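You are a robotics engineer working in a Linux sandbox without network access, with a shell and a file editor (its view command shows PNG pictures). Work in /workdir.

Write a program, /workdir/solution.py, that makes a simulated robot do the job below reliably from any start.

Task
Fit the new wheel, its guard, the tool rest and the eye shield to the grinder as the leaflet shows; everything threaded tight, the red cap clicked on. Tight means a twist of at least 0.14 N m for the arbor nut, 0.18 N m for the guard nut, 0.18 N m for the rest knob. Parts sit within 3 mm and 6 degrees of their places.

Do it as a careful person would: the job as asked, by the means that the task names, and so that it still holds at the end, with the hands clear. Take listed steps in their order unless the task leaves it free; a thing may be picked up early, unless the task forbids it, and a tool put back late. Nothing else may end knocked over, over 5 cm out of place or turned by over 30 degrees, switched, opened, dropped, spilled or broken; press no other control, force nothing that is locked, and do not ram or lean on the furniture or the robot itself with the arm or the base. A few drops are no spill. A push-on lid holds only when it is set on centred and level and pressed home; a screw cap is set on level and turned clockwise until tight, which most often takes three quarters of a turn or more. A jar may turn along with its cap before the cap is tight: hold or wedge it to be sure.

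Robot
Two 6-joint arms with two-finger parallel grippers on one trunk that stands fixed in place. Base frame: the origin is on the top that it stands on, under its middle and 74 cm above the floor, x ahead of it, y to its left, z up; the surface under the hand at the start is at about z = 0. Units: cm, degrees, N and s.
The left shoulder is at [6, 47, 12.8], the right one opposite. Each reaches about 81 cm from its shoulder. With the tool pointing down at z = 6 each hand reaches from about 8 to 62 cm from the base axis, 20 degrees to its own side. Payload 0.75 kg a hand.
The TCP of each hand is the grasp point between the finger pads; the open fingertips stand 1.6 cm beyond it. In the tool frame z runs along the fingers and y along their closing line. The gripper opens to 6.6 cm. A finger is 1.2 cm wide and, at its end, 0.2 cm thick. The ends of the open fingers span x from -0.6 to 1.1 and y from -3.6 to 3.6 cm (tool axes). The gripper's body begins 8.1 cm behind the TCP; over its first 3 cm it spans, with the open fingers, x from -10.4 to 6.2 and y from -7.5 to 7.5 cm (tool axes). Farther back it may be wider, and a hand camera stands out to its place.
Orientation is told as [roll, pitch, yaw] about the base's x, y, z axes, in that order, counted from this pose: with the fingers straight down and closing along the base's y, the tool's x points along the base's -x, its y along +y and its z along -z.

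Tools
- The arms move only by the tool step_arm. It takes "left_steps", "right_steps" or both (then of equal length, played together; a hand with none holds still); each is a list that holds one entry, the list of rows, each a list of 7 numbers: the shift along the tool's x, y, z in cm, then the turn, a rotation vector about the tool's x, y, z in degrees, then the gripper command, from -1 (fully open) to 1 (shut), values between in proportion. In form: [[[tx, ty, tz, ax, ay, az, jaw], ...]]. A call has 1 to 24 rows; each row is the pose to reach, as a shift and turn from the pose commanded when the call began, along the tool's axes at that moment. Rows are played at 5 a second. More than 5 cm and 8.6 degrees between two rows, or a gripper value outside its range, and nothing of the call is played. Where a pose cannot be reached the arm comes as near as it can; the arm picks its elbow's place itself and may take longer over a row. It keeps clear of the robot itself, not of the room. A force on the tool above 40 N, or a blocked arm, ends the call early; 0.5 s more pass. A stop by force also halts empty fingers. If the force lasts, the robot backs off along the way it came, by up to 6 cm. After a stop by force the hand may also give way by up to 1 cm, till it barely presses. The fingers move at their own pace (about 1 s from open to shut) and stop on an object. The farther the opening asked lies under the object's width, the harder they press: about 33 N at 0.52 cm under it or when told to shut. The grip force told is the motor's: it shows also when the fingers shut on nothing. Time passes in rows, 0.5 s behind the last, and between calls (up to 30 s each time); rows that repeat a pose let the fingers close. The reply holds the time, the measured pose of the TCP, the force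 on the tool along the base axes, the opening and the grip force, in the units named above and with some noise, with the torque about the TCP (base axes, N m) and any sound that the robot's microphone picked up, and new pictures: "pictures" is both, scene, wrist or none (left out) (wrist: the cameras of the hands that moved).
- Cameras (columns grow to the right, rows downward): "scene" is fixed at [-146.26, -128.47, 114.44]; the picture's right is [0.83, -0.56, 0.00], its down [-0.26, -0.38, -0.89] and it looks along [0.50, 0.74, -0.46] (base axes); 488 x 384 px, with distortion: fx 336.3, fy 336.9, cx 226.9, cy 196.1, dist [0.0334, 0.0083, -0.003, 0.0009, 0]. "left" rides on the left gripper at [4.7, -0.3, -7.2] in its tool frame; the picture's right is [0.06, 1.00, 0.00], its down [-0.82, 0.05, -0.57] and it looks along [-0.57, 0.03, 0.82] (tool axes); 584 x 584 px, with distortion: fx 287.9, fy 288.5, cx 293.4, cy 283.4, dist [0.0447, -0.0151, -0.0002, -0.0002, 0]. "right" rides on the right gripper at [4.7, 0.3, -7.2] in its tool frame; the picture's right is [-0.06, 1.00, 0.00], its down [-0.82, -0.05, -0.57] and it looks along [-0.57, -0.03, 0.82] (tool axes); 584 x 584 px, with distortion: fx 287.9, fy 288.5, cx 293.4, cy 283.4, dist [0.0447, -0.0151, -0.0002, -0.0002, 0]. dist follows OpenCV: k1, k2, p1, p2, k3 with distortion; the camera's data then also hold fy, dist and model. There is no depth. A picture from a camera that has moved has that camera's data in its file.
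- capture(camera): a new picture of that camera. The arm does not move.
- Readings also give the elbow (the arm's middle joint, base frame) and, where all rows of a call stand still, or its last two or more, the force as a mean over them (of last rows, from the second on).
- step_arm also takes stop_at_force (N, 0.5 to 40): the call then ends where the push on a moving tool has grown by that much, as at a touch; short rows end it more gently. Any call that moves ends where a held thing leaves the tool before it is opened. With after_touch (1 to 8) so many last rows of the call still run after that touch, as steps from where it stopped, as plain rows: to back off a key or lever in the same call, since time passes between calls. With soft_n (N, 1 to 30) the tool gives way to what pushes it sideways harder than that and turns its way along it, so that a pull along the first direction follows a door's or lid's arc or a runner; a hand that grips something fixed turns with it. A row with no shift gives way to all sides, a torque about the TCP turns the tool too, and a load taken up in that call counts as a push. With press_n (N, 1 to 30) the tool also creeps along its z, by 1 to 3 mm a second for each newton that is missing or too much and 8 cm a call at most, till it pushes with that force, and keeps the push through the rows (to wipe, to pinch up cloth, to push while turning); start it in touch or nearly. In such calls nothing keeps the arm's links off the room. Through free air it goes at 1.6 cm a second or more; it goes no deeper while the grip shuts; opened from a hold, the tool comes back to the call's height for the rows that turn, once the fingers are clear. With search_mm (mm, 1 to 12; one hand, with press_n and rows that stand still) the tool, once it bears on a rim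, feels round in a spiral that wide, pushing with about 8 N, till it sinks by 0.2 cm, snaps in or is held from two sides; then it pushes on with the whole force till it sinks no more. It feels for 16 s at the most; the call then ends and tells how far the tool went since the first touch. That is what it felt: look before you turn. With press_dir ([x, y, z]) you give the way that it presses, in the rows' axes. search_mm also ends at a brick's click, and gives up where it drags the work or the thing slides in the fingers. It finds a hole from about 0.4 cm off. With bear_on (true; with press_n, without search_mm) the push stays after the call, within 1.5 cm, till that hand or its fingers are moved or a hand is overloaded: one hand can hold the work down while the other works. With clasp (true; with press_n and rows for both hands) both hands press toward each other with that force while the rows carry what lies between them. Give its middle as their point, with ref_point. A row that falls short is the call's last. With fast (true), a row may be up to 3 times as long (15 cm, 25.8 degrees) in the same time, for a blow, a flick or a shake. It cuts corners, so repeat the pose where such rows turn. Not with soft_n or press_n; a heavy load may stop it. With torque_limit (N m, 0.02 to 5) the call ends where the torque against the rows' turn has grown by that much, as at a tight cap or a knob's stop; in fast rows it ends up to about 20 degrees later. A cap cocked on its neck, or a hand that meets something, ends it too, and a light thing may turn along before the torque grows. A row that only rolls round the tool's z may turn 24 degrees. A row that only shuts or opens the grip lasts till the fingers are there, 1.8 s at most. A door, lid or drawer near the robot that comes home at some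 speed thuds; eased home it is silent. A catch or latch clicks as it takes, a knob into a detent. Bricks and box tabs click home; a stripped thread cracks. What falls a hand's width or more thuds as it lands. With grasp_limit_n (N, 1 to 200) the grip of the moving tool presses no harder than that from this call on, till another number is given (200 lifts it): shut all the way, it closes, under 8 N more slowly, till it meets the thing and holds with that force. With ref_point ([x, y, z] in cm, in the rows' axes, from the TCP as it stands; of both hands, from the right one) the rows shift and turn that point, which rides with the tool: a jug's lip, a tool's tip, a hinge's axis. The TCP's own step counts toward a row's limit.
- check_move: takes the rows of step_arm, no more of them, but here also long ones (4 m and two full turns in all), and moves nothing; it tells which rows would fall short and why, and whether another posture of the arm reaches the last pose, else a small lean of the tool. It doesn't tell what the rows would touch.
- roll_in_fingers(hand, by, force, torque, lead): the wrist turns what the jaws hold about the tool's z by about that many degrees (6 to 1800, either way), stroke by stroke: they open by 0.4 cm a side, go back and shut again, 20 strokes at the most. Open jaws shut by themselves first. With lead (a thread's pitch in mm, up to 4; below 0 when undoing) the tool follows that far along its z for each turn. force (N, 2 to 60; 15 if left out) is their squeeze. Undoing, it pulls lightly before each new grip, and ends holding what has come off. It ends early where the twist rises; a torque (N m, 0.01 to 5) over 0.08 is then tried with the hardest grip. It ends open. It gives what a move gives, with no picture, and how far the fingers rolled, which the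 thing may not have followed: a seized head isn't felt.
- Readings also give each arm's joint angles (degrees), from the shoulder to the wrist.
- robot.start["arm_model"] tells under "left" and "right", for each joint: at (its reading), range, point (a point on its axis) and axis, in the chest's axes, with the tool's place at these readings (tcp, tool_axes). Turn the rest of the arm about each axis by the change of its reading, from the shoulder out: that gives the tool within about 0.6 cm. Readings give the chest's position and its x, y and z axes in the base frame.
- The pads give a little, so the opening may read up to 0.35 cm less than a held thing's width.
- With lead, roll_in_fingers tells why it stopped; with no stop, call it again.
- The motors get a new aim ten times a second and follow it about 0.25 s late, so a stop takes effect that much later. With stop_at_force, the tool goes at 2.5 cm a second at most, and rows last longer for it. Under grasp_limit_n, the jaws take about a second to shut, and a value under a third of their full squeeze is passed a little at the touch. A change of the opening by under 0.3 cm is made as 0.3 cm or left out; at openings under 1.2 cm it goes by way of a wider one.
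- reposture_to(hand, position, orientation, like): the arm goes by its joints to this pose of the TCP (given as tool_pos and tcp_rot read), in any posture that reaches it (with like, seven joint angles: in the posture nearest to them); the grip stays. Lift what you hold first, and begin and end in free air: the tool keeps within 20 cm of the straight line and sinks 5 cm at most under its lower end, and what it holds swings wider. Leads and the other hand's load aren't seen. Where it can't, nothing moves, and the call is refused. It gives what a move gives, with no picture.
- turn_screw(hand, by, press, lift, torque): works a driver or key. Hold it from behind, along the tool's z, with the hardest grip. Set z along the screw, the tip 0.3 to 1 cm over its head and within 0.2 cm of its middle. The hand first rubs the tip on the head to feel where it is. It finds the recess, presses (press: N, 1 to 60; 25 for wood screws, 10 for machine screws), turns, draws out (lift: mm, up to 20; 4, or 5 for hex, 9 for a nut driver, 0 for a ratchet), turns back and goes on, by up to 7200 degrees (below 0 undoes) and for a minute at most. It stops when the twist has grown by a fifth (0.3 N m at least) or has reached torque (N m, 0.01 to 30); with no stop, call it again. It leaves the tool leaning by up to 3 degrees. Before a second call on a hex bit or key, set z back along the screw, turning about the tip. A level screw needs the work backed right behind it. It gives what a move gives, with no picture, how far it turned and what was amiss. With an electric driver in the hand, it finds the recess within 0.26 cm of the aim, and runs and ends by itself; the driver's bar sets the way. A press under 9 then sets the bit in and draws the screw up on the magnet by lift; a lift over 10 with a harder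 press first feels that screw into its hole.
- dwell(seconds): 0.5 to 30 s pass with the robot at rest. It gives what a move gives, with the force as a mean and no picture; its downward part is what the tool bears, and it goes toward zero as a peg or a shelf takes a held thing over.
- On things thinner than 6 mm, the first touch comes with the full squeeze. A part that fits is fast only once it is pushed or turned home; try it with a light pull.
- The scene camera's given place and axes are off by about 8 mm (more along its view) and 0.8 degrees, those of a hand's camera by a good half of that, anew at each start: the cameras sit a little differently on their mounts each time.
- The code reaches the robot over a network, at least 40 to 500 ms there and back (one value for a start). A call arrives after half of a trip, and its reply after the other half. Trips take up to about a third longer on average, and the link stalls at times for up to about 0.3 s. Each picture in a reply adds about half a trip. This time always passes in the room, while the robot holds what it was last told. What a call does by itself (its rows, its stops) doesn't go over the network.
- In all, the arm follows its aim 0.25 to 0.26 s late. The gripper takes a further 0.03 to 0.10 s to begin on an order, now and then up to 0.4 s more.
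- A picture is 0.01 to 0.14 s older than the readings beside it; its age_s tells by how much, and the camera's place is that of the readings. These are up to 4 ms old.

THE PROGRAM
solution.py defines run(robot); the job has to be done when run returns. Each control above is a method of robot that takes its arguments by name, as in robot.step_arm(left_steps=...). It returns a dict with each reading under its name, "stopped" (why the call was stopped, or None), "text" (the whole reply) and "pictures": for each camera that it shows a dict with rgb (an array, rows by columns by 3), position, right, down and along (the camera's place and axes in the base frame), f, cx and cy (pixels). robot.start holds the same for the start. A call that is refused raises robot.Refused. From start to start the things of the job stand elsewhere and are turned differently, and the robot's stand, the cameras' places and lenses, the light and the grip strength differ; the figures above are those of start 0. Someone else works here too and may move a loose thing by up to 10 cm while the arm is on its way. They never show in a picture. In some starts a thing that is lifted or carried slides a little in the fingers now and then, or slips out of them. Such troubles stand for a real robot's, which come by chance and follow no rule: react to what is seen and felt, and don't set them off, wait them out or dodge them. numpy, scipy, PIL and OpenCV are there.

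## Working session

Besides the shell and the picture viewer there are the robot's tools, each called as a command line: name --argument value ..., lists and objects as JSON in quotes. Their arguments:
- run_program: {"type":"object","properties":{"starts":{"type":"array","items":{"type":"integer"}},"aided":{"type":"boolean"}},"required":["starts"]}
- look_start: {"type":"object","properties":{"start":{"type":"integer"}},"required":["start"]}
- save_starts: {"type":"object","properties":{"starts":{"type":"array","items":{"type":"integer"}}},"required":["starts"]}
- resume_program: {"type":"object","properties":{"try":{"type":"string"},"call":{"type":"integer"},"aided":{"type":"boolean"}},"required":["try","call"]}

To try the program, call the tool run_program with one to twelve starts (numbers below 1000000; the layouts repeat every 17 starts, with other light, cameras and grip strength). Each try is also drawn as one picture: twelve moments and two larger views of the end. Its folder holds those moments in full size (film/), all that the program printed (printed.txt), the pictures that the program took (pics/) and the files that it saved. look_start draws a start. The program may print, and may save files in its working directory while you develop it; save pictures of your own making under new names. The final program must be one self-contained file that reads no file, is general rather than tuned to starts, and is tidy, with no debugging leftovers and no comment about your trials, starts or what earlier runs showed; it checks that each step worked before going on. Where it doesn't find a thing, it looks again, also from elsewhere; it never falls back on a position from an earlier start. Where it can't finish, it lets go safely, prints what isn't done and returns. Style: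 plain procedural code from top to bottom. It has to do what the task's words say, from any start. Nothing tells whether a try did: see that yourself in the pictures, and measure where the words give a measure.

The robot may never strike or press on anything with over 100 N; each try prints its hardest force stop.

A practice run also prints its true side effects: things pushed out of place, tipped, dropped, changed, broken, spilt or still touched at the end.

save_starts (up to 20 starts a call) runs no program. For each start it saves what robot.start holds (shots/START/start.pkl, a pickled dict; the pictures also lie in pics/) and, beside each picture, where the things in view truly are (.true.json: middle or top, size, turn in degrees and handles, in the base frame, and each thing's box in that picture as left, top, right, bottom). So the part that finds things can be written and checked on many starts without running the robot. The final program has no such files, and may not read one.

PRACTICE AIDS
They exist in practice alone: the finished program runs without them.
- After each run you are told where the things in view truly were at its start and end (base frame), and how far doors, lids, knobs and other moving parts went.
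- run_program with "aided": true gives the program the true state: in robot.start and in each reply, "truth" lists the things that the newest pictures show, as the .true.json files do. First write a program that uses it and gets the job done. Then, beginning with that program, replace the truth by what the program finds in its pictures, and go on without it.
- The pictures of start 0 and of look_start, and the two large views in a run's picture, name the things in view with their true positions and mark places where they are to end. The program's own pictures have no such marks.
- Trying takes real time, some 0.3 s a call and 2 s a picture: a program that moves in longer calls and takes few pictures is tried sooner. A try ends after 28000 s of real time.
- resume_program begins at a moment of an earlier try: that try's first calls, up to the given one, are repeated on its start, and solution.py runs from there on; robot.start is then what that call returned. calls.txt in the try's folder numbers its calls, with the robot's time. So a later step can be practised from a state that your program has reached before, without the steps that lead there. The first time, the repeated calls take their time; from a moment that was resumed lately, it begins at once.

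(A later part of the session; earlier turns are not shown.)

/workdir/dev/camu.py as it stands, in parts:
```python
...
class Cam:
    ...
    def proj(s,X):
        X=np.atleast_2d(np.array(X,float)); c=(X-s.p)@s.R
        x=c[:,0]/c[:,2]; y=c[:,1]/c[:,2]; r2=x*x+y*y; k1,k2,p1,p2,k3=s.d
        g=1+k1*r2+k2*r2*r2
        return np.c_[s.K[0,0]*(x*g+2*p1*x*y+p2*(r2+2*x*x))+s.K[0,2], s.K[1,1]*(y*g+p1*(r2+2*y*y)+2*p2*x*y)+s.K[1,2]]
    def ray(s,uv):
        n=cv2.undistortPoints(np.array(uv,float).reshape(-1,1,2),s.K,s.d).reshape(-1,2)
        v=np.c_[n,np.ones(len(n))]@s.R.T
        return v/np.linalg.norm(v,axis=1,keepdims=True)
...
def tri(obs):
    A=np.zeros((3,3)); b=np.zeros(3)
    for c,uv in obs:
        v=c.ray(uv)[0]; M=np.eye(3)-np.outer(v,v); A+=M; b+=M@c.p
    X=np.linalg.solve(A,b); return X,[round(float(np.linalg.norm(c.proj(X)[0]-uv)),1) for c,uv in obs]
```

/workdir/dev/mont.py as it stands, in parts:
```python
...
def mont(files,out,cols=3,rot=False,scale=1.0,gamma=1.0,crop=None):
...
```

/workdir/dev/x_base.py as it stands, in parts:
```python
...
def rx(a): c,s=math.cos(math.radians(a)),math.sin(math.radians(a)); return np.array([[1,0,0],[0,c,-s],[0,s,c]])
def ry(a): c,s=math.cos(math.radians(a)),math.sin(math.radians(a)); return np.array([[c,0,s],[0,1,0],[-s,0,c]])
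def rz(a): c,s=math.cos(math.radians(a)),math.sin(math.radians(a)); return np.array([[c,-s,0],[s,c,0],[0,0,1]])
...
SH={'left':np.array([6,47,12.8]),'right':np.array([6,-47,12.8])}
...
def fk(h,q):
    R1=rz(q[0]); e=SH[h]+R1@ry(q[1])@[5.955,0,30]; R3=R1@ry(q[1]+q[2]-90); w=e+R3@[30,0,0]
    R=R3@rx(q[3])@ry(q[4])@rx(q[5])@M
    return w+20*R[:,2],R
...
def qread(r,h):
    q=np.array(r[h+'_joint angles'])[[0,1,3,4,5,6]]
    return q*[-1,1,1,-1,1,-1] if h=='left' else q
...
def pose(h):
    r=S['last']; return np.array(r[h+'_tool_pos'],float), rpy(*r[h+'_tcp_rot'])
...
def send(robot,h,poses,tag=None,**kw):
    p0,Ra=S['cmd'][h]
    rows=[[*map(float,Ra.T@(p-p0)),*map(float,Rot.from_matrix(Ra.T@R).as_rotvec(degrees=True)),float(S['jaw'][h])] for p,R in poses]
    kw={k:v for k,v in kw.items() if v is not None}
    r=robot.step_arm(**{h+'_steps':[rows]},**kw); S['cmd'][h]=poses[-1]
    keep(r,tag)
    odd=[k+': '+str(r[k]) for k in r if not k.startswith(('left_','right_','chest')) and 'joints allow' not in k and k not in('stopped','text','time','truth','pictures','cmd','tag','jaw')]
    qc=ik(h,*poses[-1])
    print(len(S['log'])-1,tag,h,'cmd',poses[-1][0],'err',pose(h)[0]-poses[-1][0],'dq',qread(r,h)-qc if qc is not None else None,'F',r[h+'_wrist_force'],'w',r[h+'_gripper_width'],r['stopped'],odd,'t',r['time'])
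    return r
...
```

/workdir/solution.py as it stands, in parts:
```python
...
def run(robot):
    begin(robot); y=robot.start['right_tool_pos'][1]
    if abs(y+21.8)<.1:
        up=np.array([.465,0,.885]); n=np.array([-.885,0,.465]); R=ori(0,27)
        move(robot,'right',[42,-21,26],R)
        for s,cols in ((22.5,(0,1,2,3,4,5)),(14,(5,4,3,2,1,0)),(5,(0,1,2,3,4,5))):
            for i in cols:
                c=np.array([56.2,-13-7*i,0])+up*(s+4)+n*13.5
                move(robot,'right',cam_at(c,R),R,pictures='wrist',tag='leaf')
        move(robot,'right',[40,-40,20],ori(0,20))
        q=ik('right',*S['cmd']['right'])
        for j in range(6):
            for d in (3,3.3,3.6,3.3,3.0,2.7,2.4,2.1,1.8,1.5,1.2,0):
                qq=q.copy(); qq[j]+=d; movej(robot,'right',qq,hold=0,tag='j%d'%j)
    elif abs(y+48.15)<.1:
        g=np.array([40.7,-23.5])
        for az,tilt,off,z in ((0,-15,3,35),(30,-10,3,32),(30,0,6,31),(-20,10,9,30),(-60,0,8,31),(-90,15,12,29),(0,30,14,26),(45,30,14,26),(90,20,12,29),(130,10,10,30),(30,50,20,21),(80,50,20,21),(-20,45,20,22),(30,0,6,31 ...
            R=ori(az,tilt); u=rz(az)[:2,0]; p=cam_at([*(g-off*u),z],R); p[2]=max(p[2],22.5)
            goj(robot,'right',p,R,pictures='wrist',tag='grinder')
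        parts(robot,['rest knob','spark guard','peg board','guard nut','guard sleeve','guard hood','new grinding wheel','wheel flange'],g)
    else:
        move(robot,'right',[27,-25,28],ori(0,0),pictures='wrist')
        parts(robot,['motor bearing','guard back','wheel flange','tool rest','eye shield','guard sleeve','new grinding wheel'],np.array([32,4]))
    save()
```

View /tmp/m1.png

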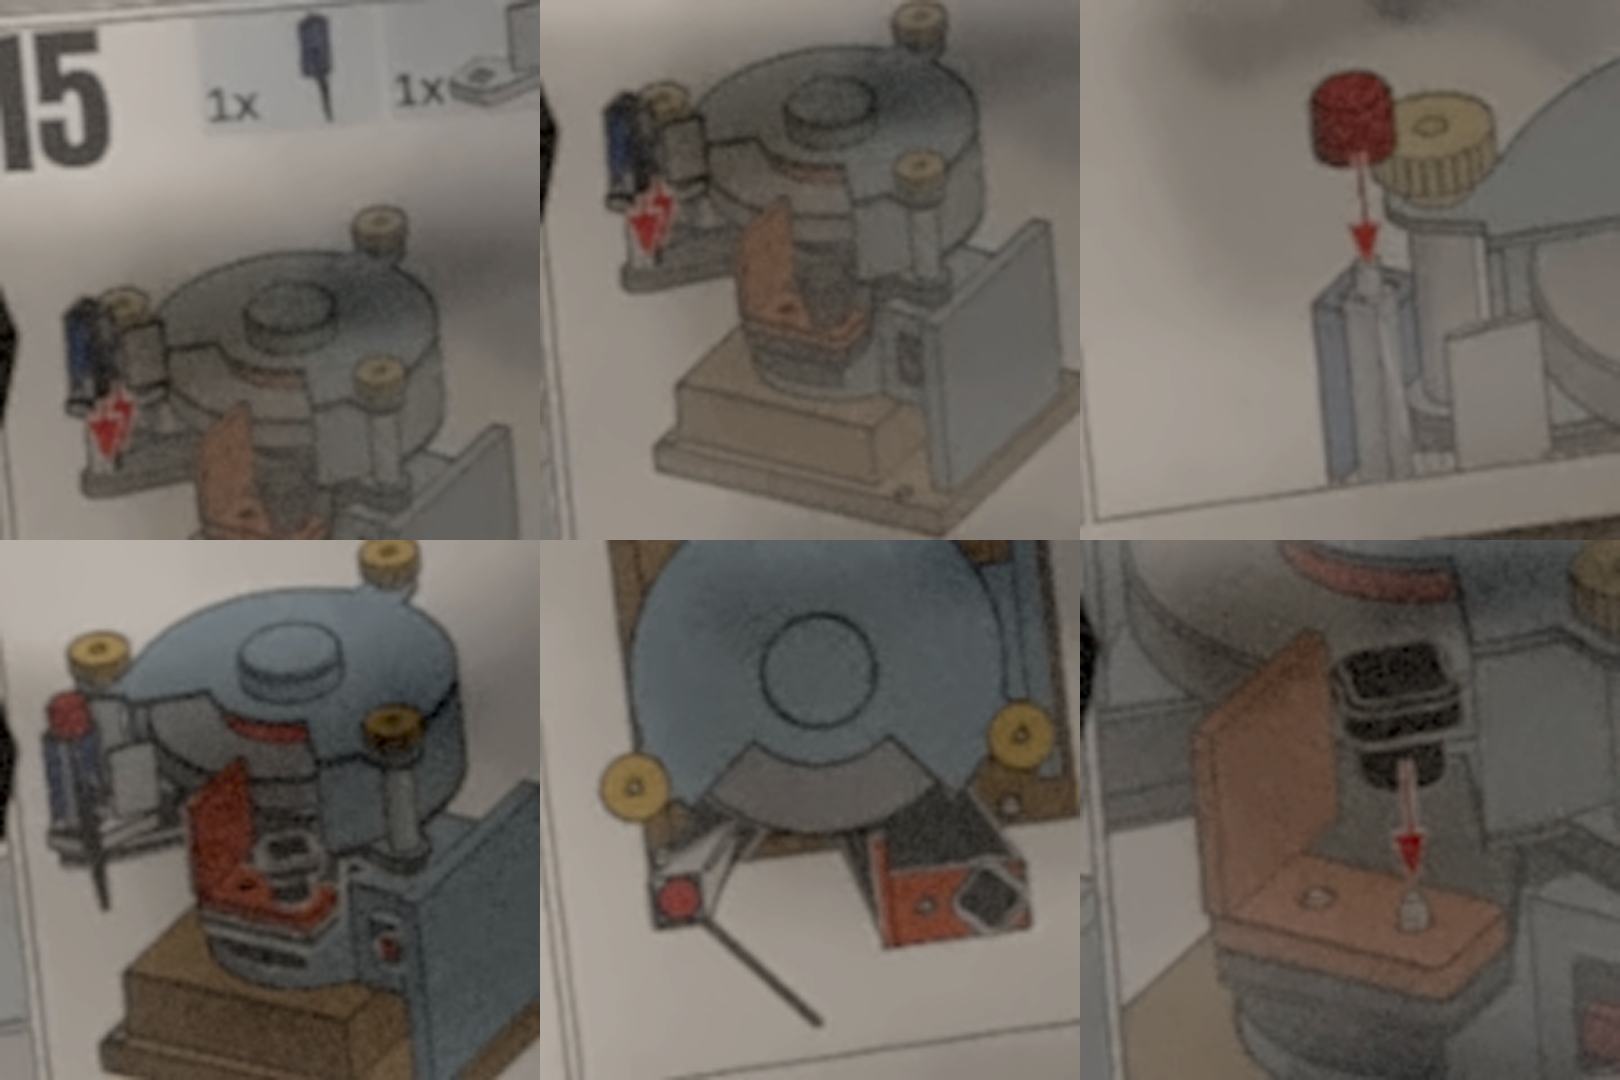

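View /tmp/m2.png

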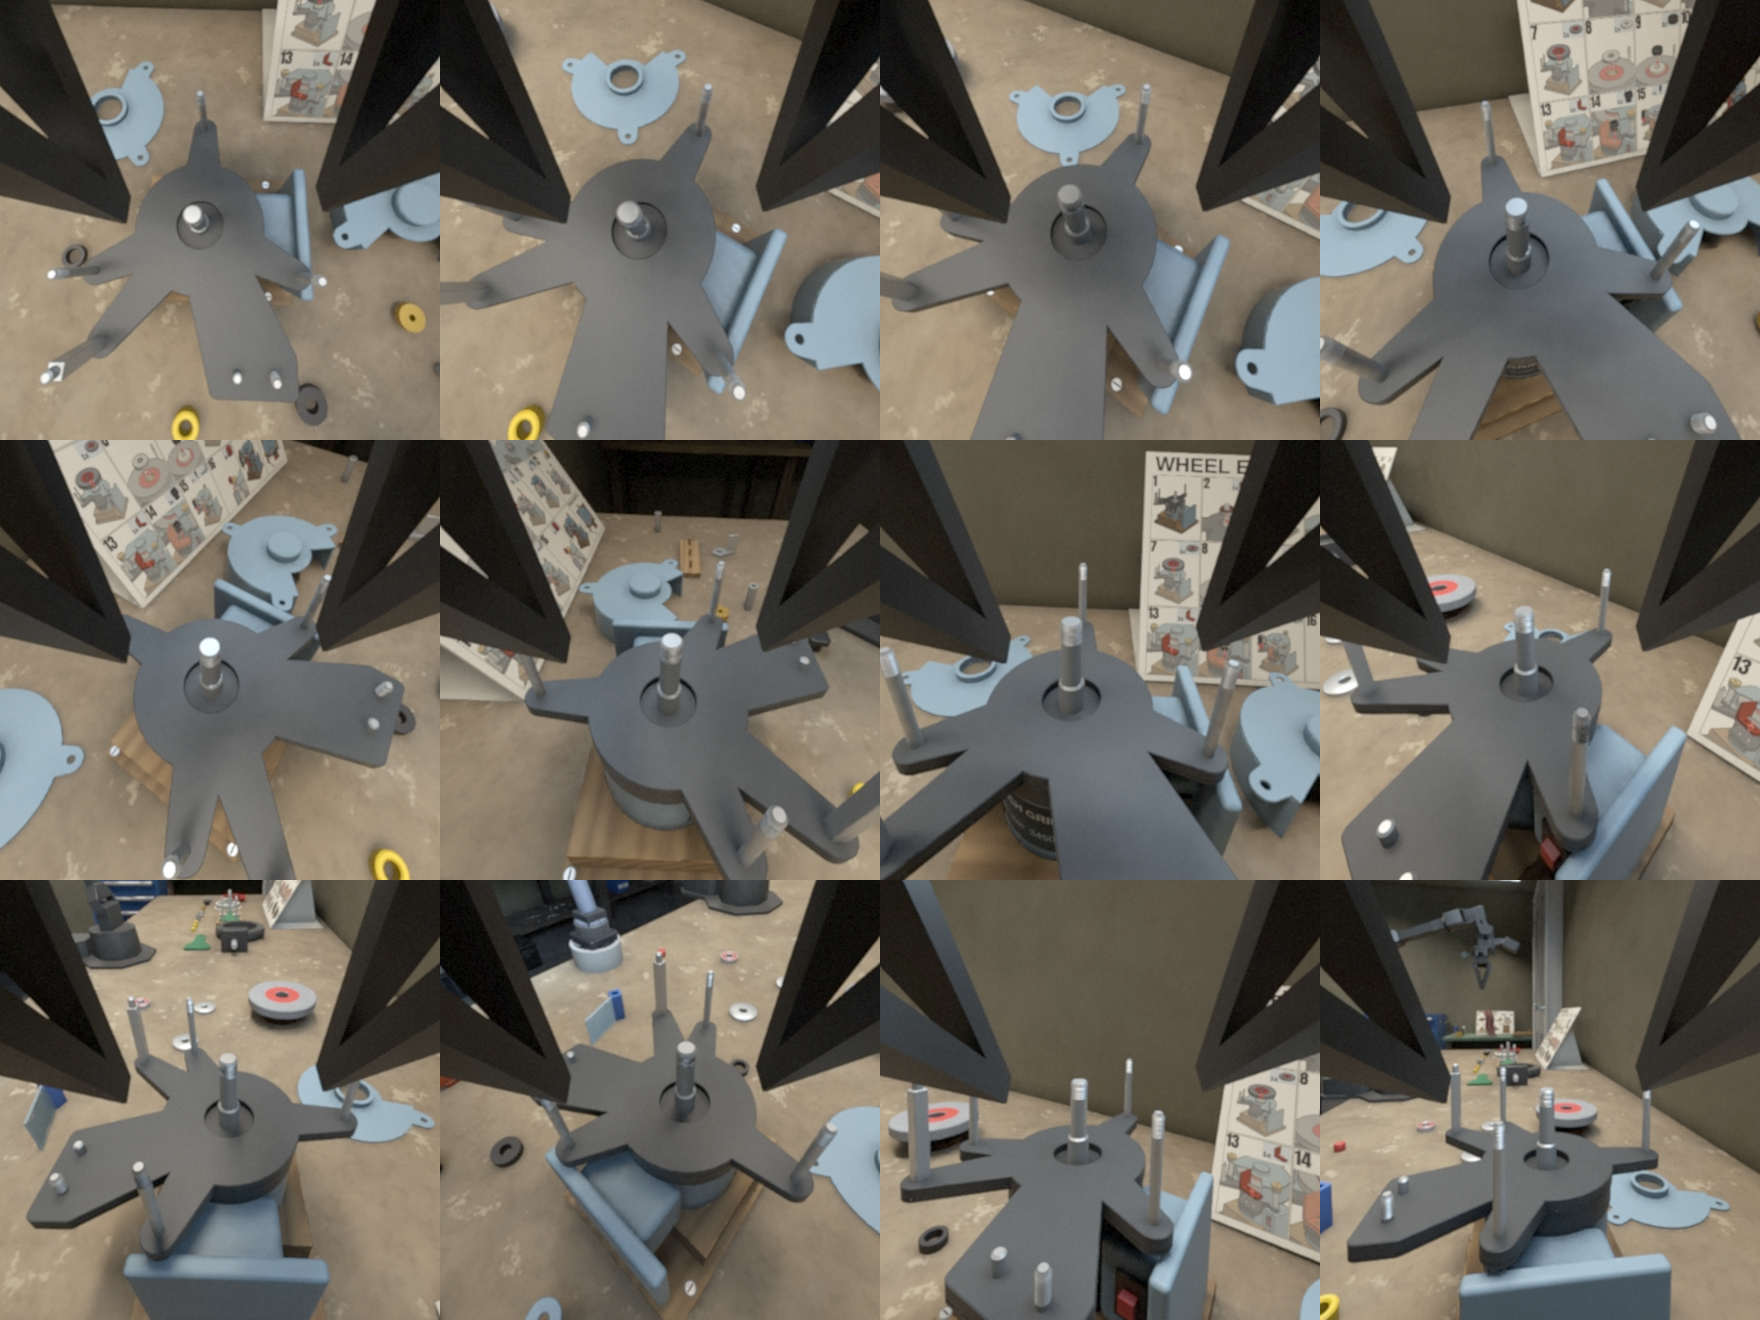

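```bash
cd /workdir; cat > /tmp/t.py <<'EOF'
import sys; sys.path.insert(0,'/workdir/dev')
from mont import mont
from camu import *
import pickle,cv2
out=[]
for run in ('004_start1','004_start2'):
  L=pickle.load(open(f'runs/{run}/log.pkl','rb'))
  for i,r in enumerate(L):
    if r['tag'] in (None,'grinder','guard hood','guard back','new grinding wheel','peg board') or not r['pictures']: continue
    h,p=list(r['pictures'].items())[0]
    ts=[t for t in r['truth'] if t['name']==r['tag'] and 'box' in t]
    if not ts: print('none',run,i,r['tag']); continue
    t=max(ts,key=lambda t:t['box'][2]-t['box'][0]); b=t['box']; cx,cy=(b[0]+b[2])//2,(b[1]+b[3])//2; w=int(max(b[2]-b[0],b[3]-b[1])*.62)
    im=cv2.copyMakeBorder(p['rgb'][...,::-1],200,200,200,200,0)[cy-w+200:cy+w+200,cx-w+200:cx+w+200]
    im=cv2.resize(im[::-1,::-1],(290,290),interpolation=cv2.INTER_CUBIC); cv2.putText(im,f"{run[-1]}/{i} {r['tag']}",(3,14),0,.45,(0,255,255),1); out.append(im)
mont(out,'/tmp/m1.png',cols=6,gamma=0.75)
EOF
python3 /tmp/t.py
```

```text
none 004_start1 17 guard sleeve
none 004_start1 19 guard sleeve
none 004_start1 21 guard sleeve
none 004_start1 24 guard nut
none 004_start1 26 guard nut
none 004_start1 28 guard nut
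none 004_start1 31 spark guard
none 004_start1 33 spark guard
none 004_start1 35 spark guard
none 004_start1 51 rest knob
none 004_start1 53 rest knob
none 004_start1 55 rest knob
none 004_start1 57 wheel flange
none 004_start1 58 wheel flange
none 004_start1 60 wheel flange
none 004_start2 4 tool rest
none 004_start2 6 tool rest
none 004_start2 8 tool rest
none 004_start2 11 guard sleeve
none 004_start2 13 guard sleeve
none 004_start2 15 guard sleeve
none 004_start2 16 wheel flange
none 004_start2 18 wheel flange
none 004_start2 20 wheel flange
none 004_start2 30 eye shield
none 004_start2 32 eye shield
none 004_start2 35 motor bearing
none 004_start2 37 motor bearing
none 004_start2 39 motor bearingTraceback (most recent call last):
  File "/tmp/t.py", line 16, in <module>
    mont(out,'/tmp/m1.png',cols=6,gamma=0.75)
    ~~~~^^^^^^^^^^^^^^^^^^^^^^^^^^^^^^^^^^^^^
  File "/workdir/dev/mont.py", line 13, in mont
    H=max(i.shape[0] for i in ims); W=max(i.shape[1] for i in ims)
ValueError: max() iterable argument is empty
```

View /tmp/m1.png

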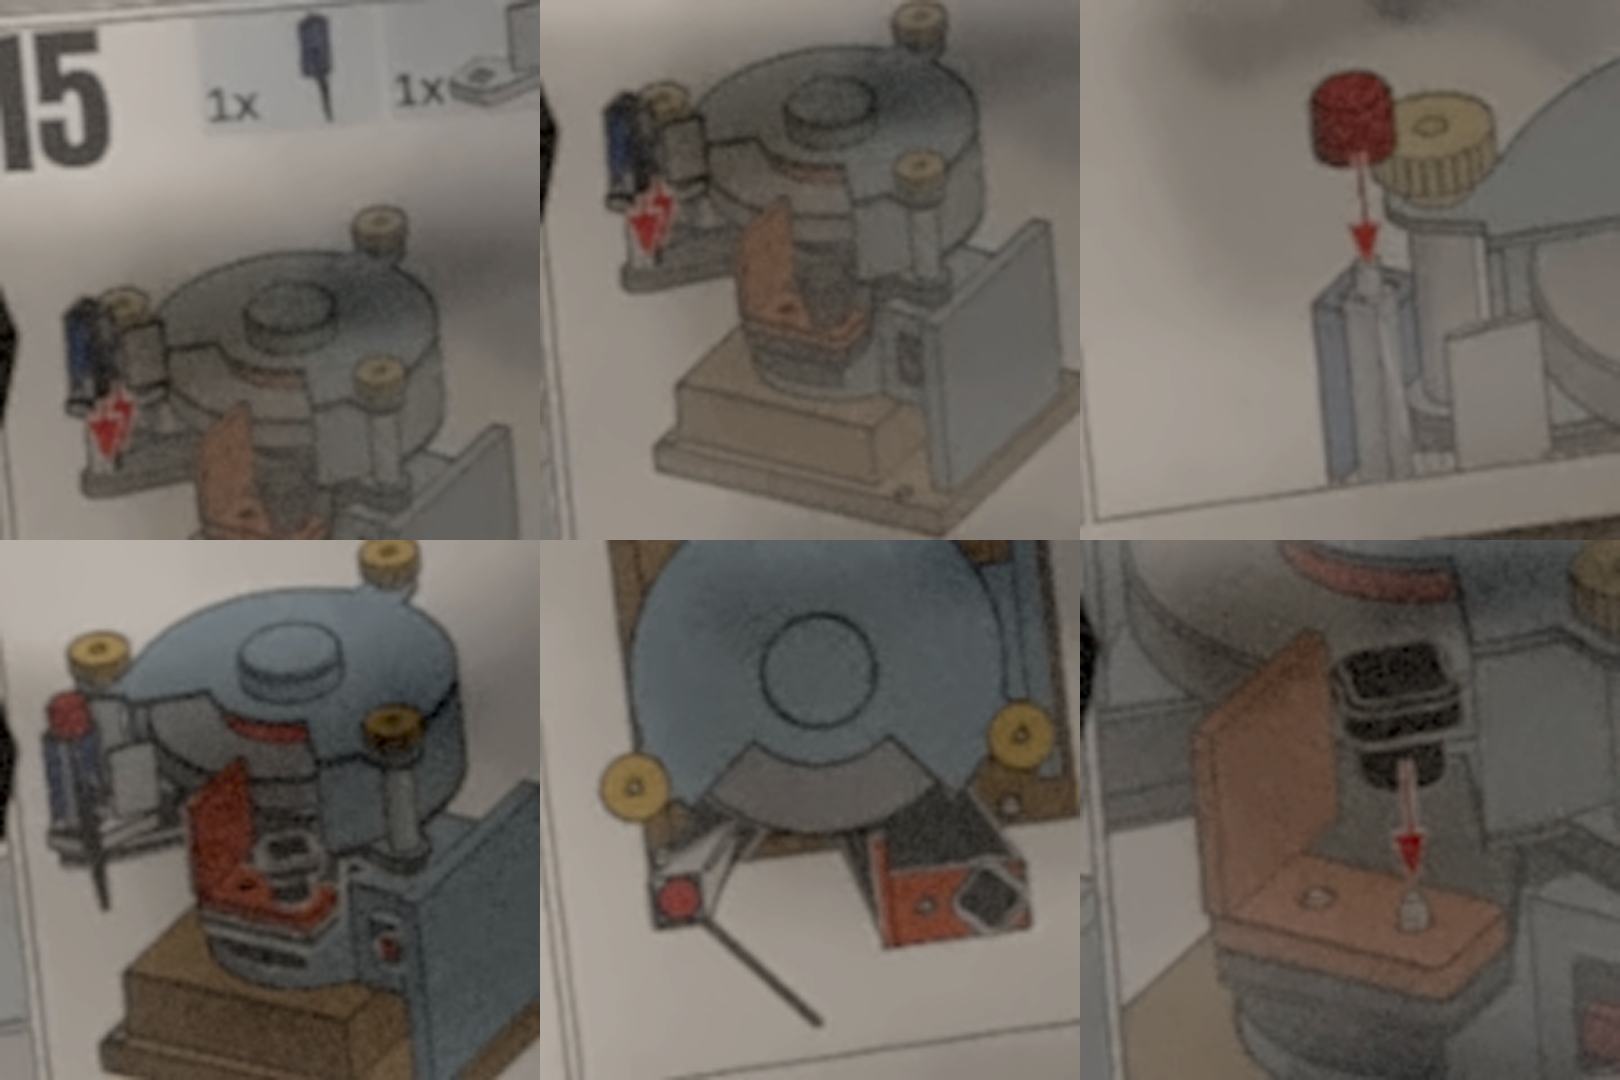

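```bash
cd /workdir; cat > /tmp/t.py <<'EOF'
import sys; sys.path.insert(0,'/workdir/dev')
from mont import mont
from camu import *
import pickle,cv2
out=[]
for run in ('004_start1','004_start2'):
  L=pickle.load(open(f'runs/{run}/log.pkl','rb'))
  for i,r in enumerate(L):
    if r['tag'] in (None,'grinder','guard hood','guard back','new grinding wheel','peg board') or not r['pictures']: continue
    h,p=list(r['pictures'].items())[0]; c=Cam(p)
    ts=[t for t in r['truth'] if t['name']==r['tag']]
    if not ts: print('none',run,i,r['tag']); continue
    t=min(ts,key=lambda t:np.linalg.norm(t['centre']-c.p)); cx,cy=map(int,c.proj(t['centre'])[0]); w=int(288*(np.linalg.norm(t['size'])*.45+.9)/np.linalg.norm(t['centre']-c.p))
    im=cv2.copyMakeBorder(p['rgb'][...,::-1],200,200,200,200,0)[cy-w+200:cy+w+200,cx-w+200:cx+w+200]
    im=cv2.resize(im[::-1,::-1],(290,290),interpolation=cv2.INTER_CUBIC); cv2.putText(im,f"{run[-1]}/{i} {r['tag']}",(3,14),0,.45,(0,255,255),1); out.append(im)
mont(out,'/tmp/m3.png',cols=6,gamma=0.75)
EOF
python3 /tmp/t.py
```

```text
none 004_start1 55 rest knob
```

View /tmp/m3.png

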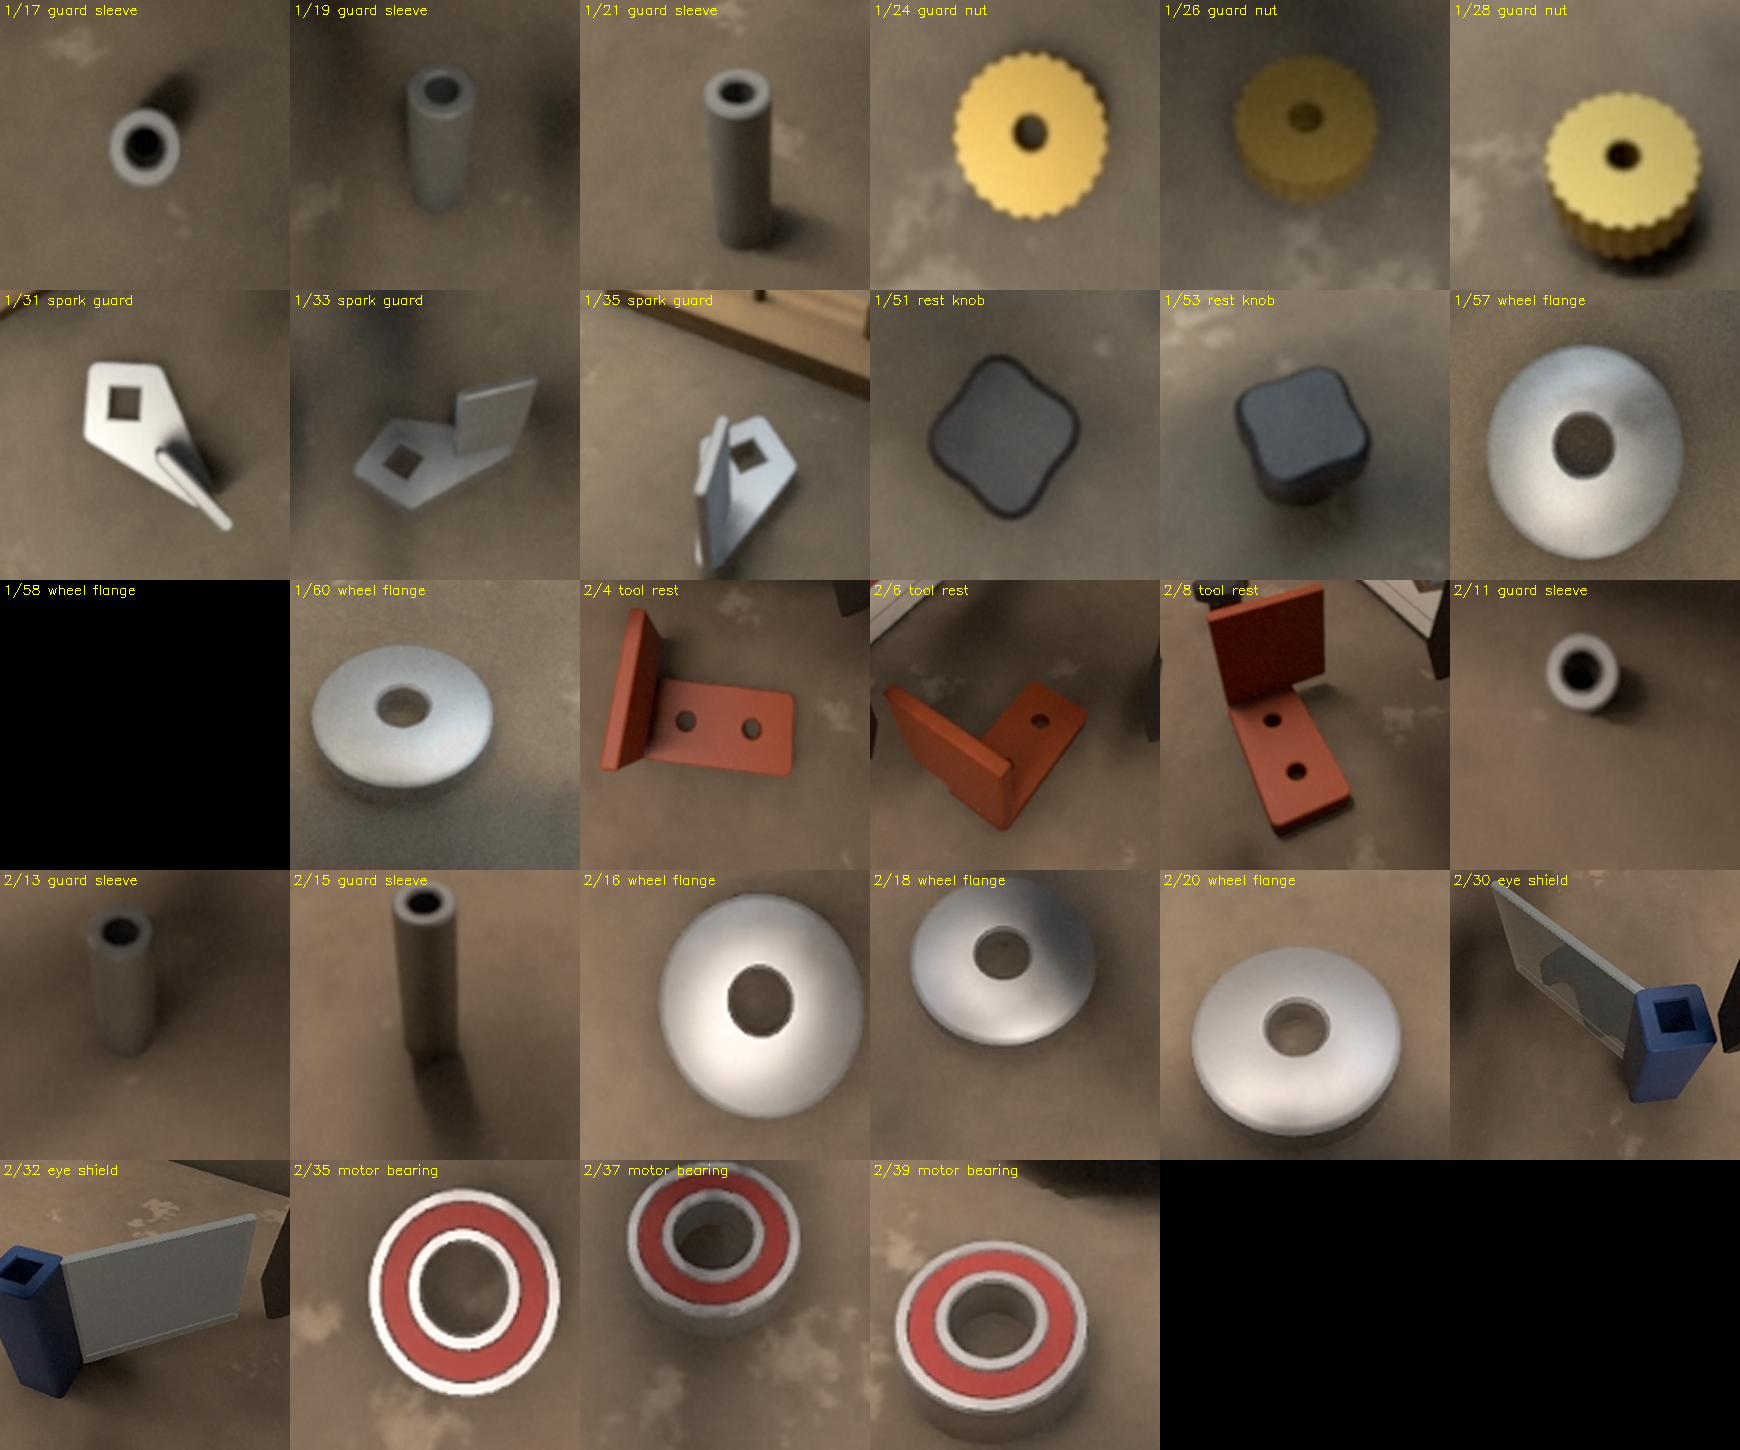

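```bash
cd /workdir
cat > dev/sfm.py <<'EOF'
import sys; sys.path.insert(0,'/workdir/dev')
exec(open('/workdir/dev/x_base.py').read())
from camu import *
from scipy.optimize import least_squares
from scipy.sparse import lil_matrix
def load(run,h):
    L=pickle.load(open(f'/workdir/runs/{run}/log.pkl','rb')); V=[]
    for i,r in enumerate(L):
        if h in r['pictures']:
            c=Cam(r['pictures'][h]); c.i=i; c.tag=r['tag']; c.r=r; c.q=qread(r,h); V.append(c)
    return V
def fmask(V):
    g=np.median([cv2.cvtColor(c.bgr,cv2.COLOR_BGR2GRAY) for c in V],axis=0); s=np.percentile([cv2.cvtColor(c.bgr,cv2.COLOR_BGR2GRAY) for c in V],85,axis=0)
    return cv2.erode((s>55).astype(np.uint8),np.ones((13,13),np.uint8))
def tracks(V):
    m=fmask(V); sift=cv2.SIFT_create(contrastThreshold=0.012)
    for c in V:
        g=cv2.GaussianBlur(cv2.cvtColor(c.bgr,cv2.COLOR_BGR2GRAY),(0,0),0.7); g=cv2.createCLAHE(2.0,(6,6)).apply(g)
        k,c.des=sift.detectAndCompute(g,m); c.uv=np.array([x.pt for x in k])-0.25; c.n=cv2.undistortPoints(c.uv.reshape(-1,1,2),c.K,c.d).reshape(-1,2)
    par={}
    def find(a):
        while par.setdefault(a,a)!=a: a=par[a]
        return a
    bf=cv2.BFMatcher()
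    for i,a in enumerate(V):
        for j,b in enumerate(V[:i]):
            ms=[x for x,y in bf.knnMatch(a.des,b.des,k=2) if x.distance<.75*y.distance]
            if len(ms)<12: continue
            ia=np.array([x.queryIdx for x in ms]); ib=np.array([x.trainIdx for x in ms])
            va,vb=a.ray(a.uv[ia]),b.ray(b.uv[ib]); t=b.p-a.p
            if np.linalg.norm(t)>2:
                n=np.cross(t,va); e=np.abs((n*vb).sum(1))/np.linalg.norm(n,axis=1); ok=e<.15; ia,ib=ia[ok],ib[ok]
            if len(ia)<12: continue
            E,inl=cv2.findEssentialMat(a.n[ia],b.n[ib],np.eye(3),cv2.RANSAC,.999,1/288)
            if inl is None or inl.sum()<12: continue
            for x,y in zip(ia[inl[:,0]>0],ib[inl[:,0]>0]): par[find((i,x))]=find((j,y))
    T={}
    for k in list(par): T.setdefault(find(k),[]).append(k)
    T=[t for t in T.values() if len(t)>=3 and len({i for i,_ in t})==len(t)]
    out=[]
    for t in T:
        X,e=tri([(V[i],V[i].uv[k]) for i,k in t])
        vs=np.array([V[i].ray(V[i].uv[k])[0] for i,k in t])
        if max(e)<35 and -6<X[2]<35 and (vs@vs.T).min()<.995 and all((X-V[i].p)@V[i].R[:,2]>5 for i,_ in t): out.append((X,t))
    return out
def ba(V,T,posefun,x0,prior,iters=25):
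    ci=np.array([i for X,t in T for i,k in t]); pi=np.array([n for n,(X,t) in enumerate(T) for _ in t]); uv=np.array([V[i].n[k] for X,t in T for i,k in t]); X=np.array([x for x,t in T]); x=x0.copy()
    def res(x,X):
        P,R=posefun(x); c=np.einsum('ni,nij->nj',X[pi]-P[ci],R[ci]); return (c[:,:2]/c[:,2:]-uv)*288
    for it in range(iters):
        r=res(x,X); e=np.linalg.norm(r,axis=1); s=max(.7,20*.6**it); w=1/(1+(e/s)**2)/.4**2
        Jx=np.stack([(res(x+1e-4*d,X)-r)/1e-4 for d in np.eye(len(x))],-1); JX=np.stack([(res(x,X+1e-4*d)-r)/1e-4 for d in np.eye(3)],-1)
        Jw=Jx*w[:,None,None]; A=Jw.reshape(-1,len(x)).T@Jx.reshape(-1,len(x))+np.diag(1/prior**2); b=np.einsum('nij,ni->j',Jw,r)+(x-x0)/prior**2
        C=np.zeros((len(X),3,3)); np.add.at(C,pi,np.einsum('n,nij,nik->njk',w,JX,JX)); C+=np.eye(3)*.05
        B=np.zeros((len(X),len(x),3)); np.add.at(B,pi,np.einsum('nij,nik->njk',Jw,JX)); g=np.zeros((len(X),3)); np.add.at(g,pi,np.einsum('n,nij,ni->nj',w,JX,r))
        Ci=np.linalg.inv(C); BC=B@Ci; Sx=A-np.einsum('nij,nkj->ik',BC,B,optimize=True); dx=-np.linalg.solve(Sx,b-np.einsum('nij,nj->i',BC,g))
        x+=dx; X=X-np.einsum('nij,nj->ni',Ci,g+np.einsum('nij,i->nj',B,dx))
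    e=np.linalg.norm(res(x,X),axis=1)
    return x,X,e,ci,np.sqrt(np.diag(np.linalg.inv(Sx)))
def rv(w): return cv2.Rodrigues(np.radians(np.array(w,float)))[0]
def mount(h):
    s=1 if h=='right' else -1; r=np.array([-.0598*s,.9982,0]); a=np.array([-.5745,-.0342*s,.8179]); r/=np.linalg.norm(r); a-=r*(a@r); a/=np.linalg.norm(a)
    return np.array([4.7,.3*s,-7.15]),np.c_[r,np.cross(a,r),a]
if __name__=='__main__':
    run,h=sys.argv[1:3]; V=load(run,h); T=tracks(V); print(len(V),'views',len(T),'tracks')
    mp,mR=mount(h); n=len(V)
    for c in V:
        Rt=c.R@mR.T; pt=c.p-Rt@mp
        c.q=c.q+least_squares(lambda d:np.r_[(fk(h,c.q+d)[0]-pt)/.02,Rot.from_matrix(fk(h,c.q+d)[1]@Rt.T).as_rotvec(degrees=True)/.02,d/.05],np.zeros(6)).x
    def grav(q):
        p,R=fk(h,q); u=rz(q[0])[:,0]; w=p-20*R[:,2]; e=SH[h]+rz(q[0])@ry(q[1])@[5.955,0,30]; g=w+8*R[:,2]
        R3=rz(q[0])@ry(q[1]+q[2]-90); t=np.cross(g-w,[0,0,-1.])
        return np.array([0,((g-SH[h])@u+.6*((w+e)/2-SH[h])@u+.8*(e-SH[h])@u*.5)/60,((g-e)@u+.6*((w-e)@u)/2)/40,t@R3[:,0]/8,t@(R3@rx(q[3]))[:,1]/8,0])
    G=np.array([grav(c.q) for c in V])
    def posefun(x):
        P=[];R=[];dR=mR@rv(x[9:12])
        for i,c in enumerate(V):
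            p,Rt=fk(h,c.q+x[:6]+x[12:18]*G[i]+x[18+6*i:24+6*i]); P.append(p+Rt@(mp+x[6:9])); R.append(Rt@dR)
        return np.array(P),np.array(R)
    for free in (.001,.5):
        prior=np.r_[[.01,2,2,2,2,2],[.4]*3,[.5]*3,[1]*6,[free]*(6*n)]
        x,X,e,ci,sd=ba(V,T,posefun,np.zeros(len(prior)),prior,16)
        print('free',free,'med err',np.median(e),'inl',(e<1).mean(),'\noff',x[:6],sd[:6],'\nmount',x[6:12],sd[6:12],'\ncompl',x[12:18],sd[12:18])
    P,R=posefun(x)
    for i,c in enumerate(V):
        if (ci==i).sum()>20: print(c.i,c.tag,(ci==i).sum(),c.q.round(),x[18+6*i:24+6*i],G[i,1:5])
    tb=X[np.abs(X[:,2])<2]; 
    f=least_squares(lambda a:tb@[a[0],a[1],-1]+a[2],[0,0,0],loss='cauchy',f_scale=.1).x; print('table',np.degrees(f[:2]),f@[40,-23,1])
    pickle.dump(([c.i for c in V],P,R,[(ci==i).sum() for i in range(n)],f),open(f'/workdir/runs/{run}/sfm_{h}.pkl','wb'))
EOF
time python3 dev/sfm.py 004_start1 right
```

```text
33 views 911 tracks
free 0.001 med err 0.2949785730869109 inl 0.906035141329259 
off [-0.   -0.03 -0.82  0.36  1.65 -5.01] [0.01 0.02 0.04 0.   0.01 0.48] 
mount [ 0.13 -0.11 -0.45 -0.61  0.45 -0.05] [0.01 0.04 0.01 0.01 0.28 0.39] 
compl [ 0.   -0.02  0.4   0.02 -0.16  0.  ] [1.   0.01 0.04 0.02 0.02 1.  ]
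free 0.5 med err 0.23813791151374777 inl 0.9391392920804685 
off [-0.   -0.04 -0.26  0.36  1.61 -5.07] [0.01 0.34 0.75 0.16 0.24 0.5 ] 
mount [ 0.14 -0.13 -0.29 -0.58  0.44 -0.06] [0.06 0.07 0.13 0.13 0.29 0.4 ] 
compl [ 0.    0.07 -0.12  0.2   0.22  0.  ] [1.   0.34 0.79 0.46 0.46 1.  ]
0 None 402 [ -2. -16.  93.  -0. 104.  -2.] [ 0.16  0.07 -0.08 -0.05  0.02  0.17] [ 0.55  0.95  0.   -0.01]
1 grinder 201 [ 31.  22.  53.   8. 118.  34.] [ 0.08 -0.1   0.18 -0.05 -0.09  0.03] [ 1.16  0.9  -0.12 -0.22]
2 grinder 105 [ 34.  23.  59.   0. 110.   5.] [-0.09  0.   -0.01  0.1   0.03 -0.1 ] [ 1.18  0.92 -0.01 -0.2 ]
3 grinder 150 [34. 11. 76. -0. 95.  4.] [-0.07  0.09 -0.15  0.08  0.13 -0.08] [ 1.03  0.97  0.01 -0.03]
4 grinder 342 [42.  6. 83. -9. 88. 62.] [-0.02  0.07 -0.2   0.08  0.14 -0.05] [0.97 0.99 0.16 0.05]
5 grinder 337 [39. 13. 72. -1. 96. 98.] [-0.05  0.09 -0.14  0.02  0.11 -0.01] [ 1.06  0.97  0.01 -0.01]
6 grinder 33 [ 45.  28.  51. -12. 112. 131.] [ 0.02 -0.15  0.09 -0.01 -0.02 -0.04] [ 1.26  0.92  0.18 -0.17]
7 grinder 191 [ 52. -10. 108. -26.  66.  60.] [ 0.18 -0.07  0.17 -0.11 -0.11  0.28] [0.71 1.02 0.4  0.23]
8 grinder 87 [ 28. -17. 114.   9.  55. -21.] [-0.04  0.02  0.06  0.1   0.   -0.03] [ 0.6   1.06 -0.13  0.46]
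11 grinder 159 [ 41. -39. 137. -16.  33.  20.] [ 0.05 -0.01  0.07  0.12 -0.1   0.02] [0.27 1.11 0.15 0.71]
13 grinder 179 [ 72.  -3. 105. -46.  83. 100.] [ 0.26 -0.09  0.08 -0.02  0.11  0.19] [ 0.78  0.94  0.69 -0.14]
14 grinder 141 [35.  9. 77. -1. 94.  5.] [ 0.02  0.1  -0.15 -0.05  0.12  0.13] [ 1.    0.97  0.01 -0.  ]
21 guard sleeve 238 [-42.  18.  98.  16.  61. -77.] [ 0.08 -0.06 -0.05 -0.1   0.02  0.18] [ 1.09  0.89 -0.22  0.03]
28 guard nut 189 [-95. -32. 149.  17.  63. -94.] [-0.13 -0.27  0.2   0.05 -0.02 -0.  ] [ 0.22  0.87 -0.24 -0.02]
31 spark guard 39 [-33.   7. 111.   1.  76.  -0.] [-0.16 -0.02  0.12  0.18 -0.31 -0.18] [ 0.86  0.81 -0.01 -0.25]
35 spark guard 329 [-48. -12. 133.  18.  56. -85.] [-0.08 -0.1   0.06  0.01 -0.06 -0.05] [ 0.56  0.85 -0.22  0.03]
37 peg board 71 [-22.  13.  97.   0.  84.  -0.] [-0.09 -0.06  0.02  0.08 -0.05 -0.15] [ 1.    0.86 -0.   -0.26]
39 peg board 27 [-19.  -0. 117.   0.  64.  63.] [-0.09  0.09 -0.02 -0.05 -0.13 -0.13] [ 0.77  0.87 -0.   -0.02]
41 peg board 265 [-35.  -4. 121.  17.  60. -81.] [-0.04 -0.   -0.04 -0.04 -0.01 -0.  ] [ 0.72  0.87 -0.22  0.02]
44 guard hood 93 [ 5. 26. 77.  0. 92. -0.] [ 0.01 -0.17  0.21 -0.03 -0.23 -0.02] [ 1.21  0.9  -0.   -0.25]
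46 guard hood 117 [  8.  10. 100.  -0.  71.  63.] [-0.02  0.11 -0.24 -0.06  0.23  0.01] [ 0.98  0.91  0.   -0.02]
48 guard hood 52 [ -5.   8. 107.  16.  62. -77.] [-0.    0.07 -0.11  0.05  0.13  0.04] [ 0.93  0.89 -0.22  0.03]
53 rest knob 111 [ 37. -31. 148.  -0.  64.  67.] [-0.04  0.15 -0.05 -0.02  0.04 -0.28] [ 0.23  0.87  0.01 -0.01]
table [0.02 0.  ] 0.048533475883610275
real	0m24.119s
user	0m37.378s
sys	0m0.746s
```

```bash
cd /workdir; python3 dev/sfm.py 004_start2 left; python3 dev/sfm.py 004_start2 right;  python3 dev/sfm.py 003_start0 right
```

```text
15 views 121 tracks
free 0.001 med err 0.19245751338055347 inl 0.9696969696969697 
off [ 0.   -0.31  0.78  2.1   0.    1.52] [0.01 0.09 0.08 0.02 0.04 0.48] 
mount [-0.21 -0.35  0.96  0.43  0.04  0.2 ] [0.01 0.04 0.06 0.03 0.28 0.4 ] 
compl [ 0.    0.03  0.02 -0.17 -0.27  0.  ] [1.   0.04 0.11 0.16 0.12 1.  ]
free 0.5 med err 0.1662920231220558 inl 0.9823232323232324 
off [-0.    0.27  0.78  1.86 -0.21  1.54] [0.01 0.6  0.86 0.45 0.5  0.58] 
mount [-0.24 -0.39  0.62  0.45  0.03  0.2 ] [0.09 0.09 0.25 0.18 0.32 0.41] 
compl [ 0.   -0.33  0.1  -0.08 -0.09  0.  ] [1.   0.52 0.91 0.92 0.83 1.  ]
0 None 47 [-50.  10.  59.   0. 112. -50.] [ 0.02 -0.08 -0.09  0.01  0.16 -0.08] [ 0.98  0.91 -0.   -0.01]
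23 guard back 21 [-36.  25.  75.   0.  94.   0.] [ 0.01 -0.03  0.2   0.01 -0.05  0.05] [ 1.21  0.91 -0.   -0.25]
25 guard back 26 [-33.  11. 102.  -0.  68.  63.] [-0.02  0.13 -0.08 -0.01 -0.07 -0.02] [ 0.98  0.89  0.   -0.02]
35 motor bearing 64 [-29. -10. 132.  -0.  73.  -0.] [-0.07 -0.21  0.15  0.04  0.12  0.01] [ 0.54  0.78  0.   -0.24]
37 motor bearing 35 [-22. -29. 146.  -0.  63.  66.] [-0.07  0.01 -0.06 -0.01  0.    0.04] [0.27 0.87 0.   0.  ]
39 motor bearing 45 [-53. -32. 149.  17.  62. -92.] [ 0.19  0.16 -0.05  0.07 -0.17 -0.02] [ 0.22  0.88 -0.23  0.01]
42 new grinding wheel 28 [-16.   3. 111.  -0.  81.  -0.] [ 0.09 -0.08  0.2  -0.05  0.1   0.14] [ 0.81  0.84  0.01 -0.25]
44 new grinding wheel 89 [-12. -12. 129.  -0.  63.  65.] [-0.05  0.03  0.01  0.07  0.02 -0.04] [ 0.57  0.86  0.01 -0.01]
46 new grinding wheel 21 [-32. -15. 133.  16.  60. -84.] [ 0.04  0.14 -0.1   0.05  0.1   0.06] [ 0.51  0.88 -0.22  0.02]
table [-0.51 -0.04] 0.07327749305758474
8 views 14 tracks
free 0.001 med err 0.15173585859275346 inl 0.9767441860465116 
off [ 0.   -0.58  0.39 -0.32 -0.73  2.41] [0.01 1.48 1.28 0.39 0.87 0.74] 
mount [ 0.67 -0.11  0.05  0.15  0.07  0.26] [0.15 0.08 0.33 0.4  0.34 0.42] 
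compl [ 0.   -0.2   0.12  0.53 -0.43  0.  ] [1.   0.53 0.92 0.74 0.8  1.  ]
free 0.5 med err 0.150912832880812 inl 0.9767441860465116 
off [-0.   -0.07  0.3   0.13 -0.15  1.16] [0.01 1.53 1.43 1.32 1.44 1.31] 
mount [ 0.36 -0.11  0.06  0.22 -0.09  0.05] [0.28 0.22 0.38 0.44 0.46 0.48] 
compl [ 0.    0.04  0.09  0.04 -0.14  0.  ] [1.   0.86 0.96 0.99 0.97 1.  ]
table [-7.22  1.34] -0.0950141151535906Traceback (most recent call last):
  File "/workdir/dev/sfm.py", line 65, in <module>
    run,h=sys.argv[1:3]; V=load(run,h); T=tracks(V); print(len(V),'views',len(T),'tracks')
                           ~~~~^^^^^^^
  File "/workdir/dev/sfm.py", line 10, in load
    c=Cam(r['pictures'][h]); c.i=i; c.tag=r['tag']; c.r=r; c.q=qread(r,h); V.append(c)
                                          ~^^^^^^^
KeyError: 'tag'
```

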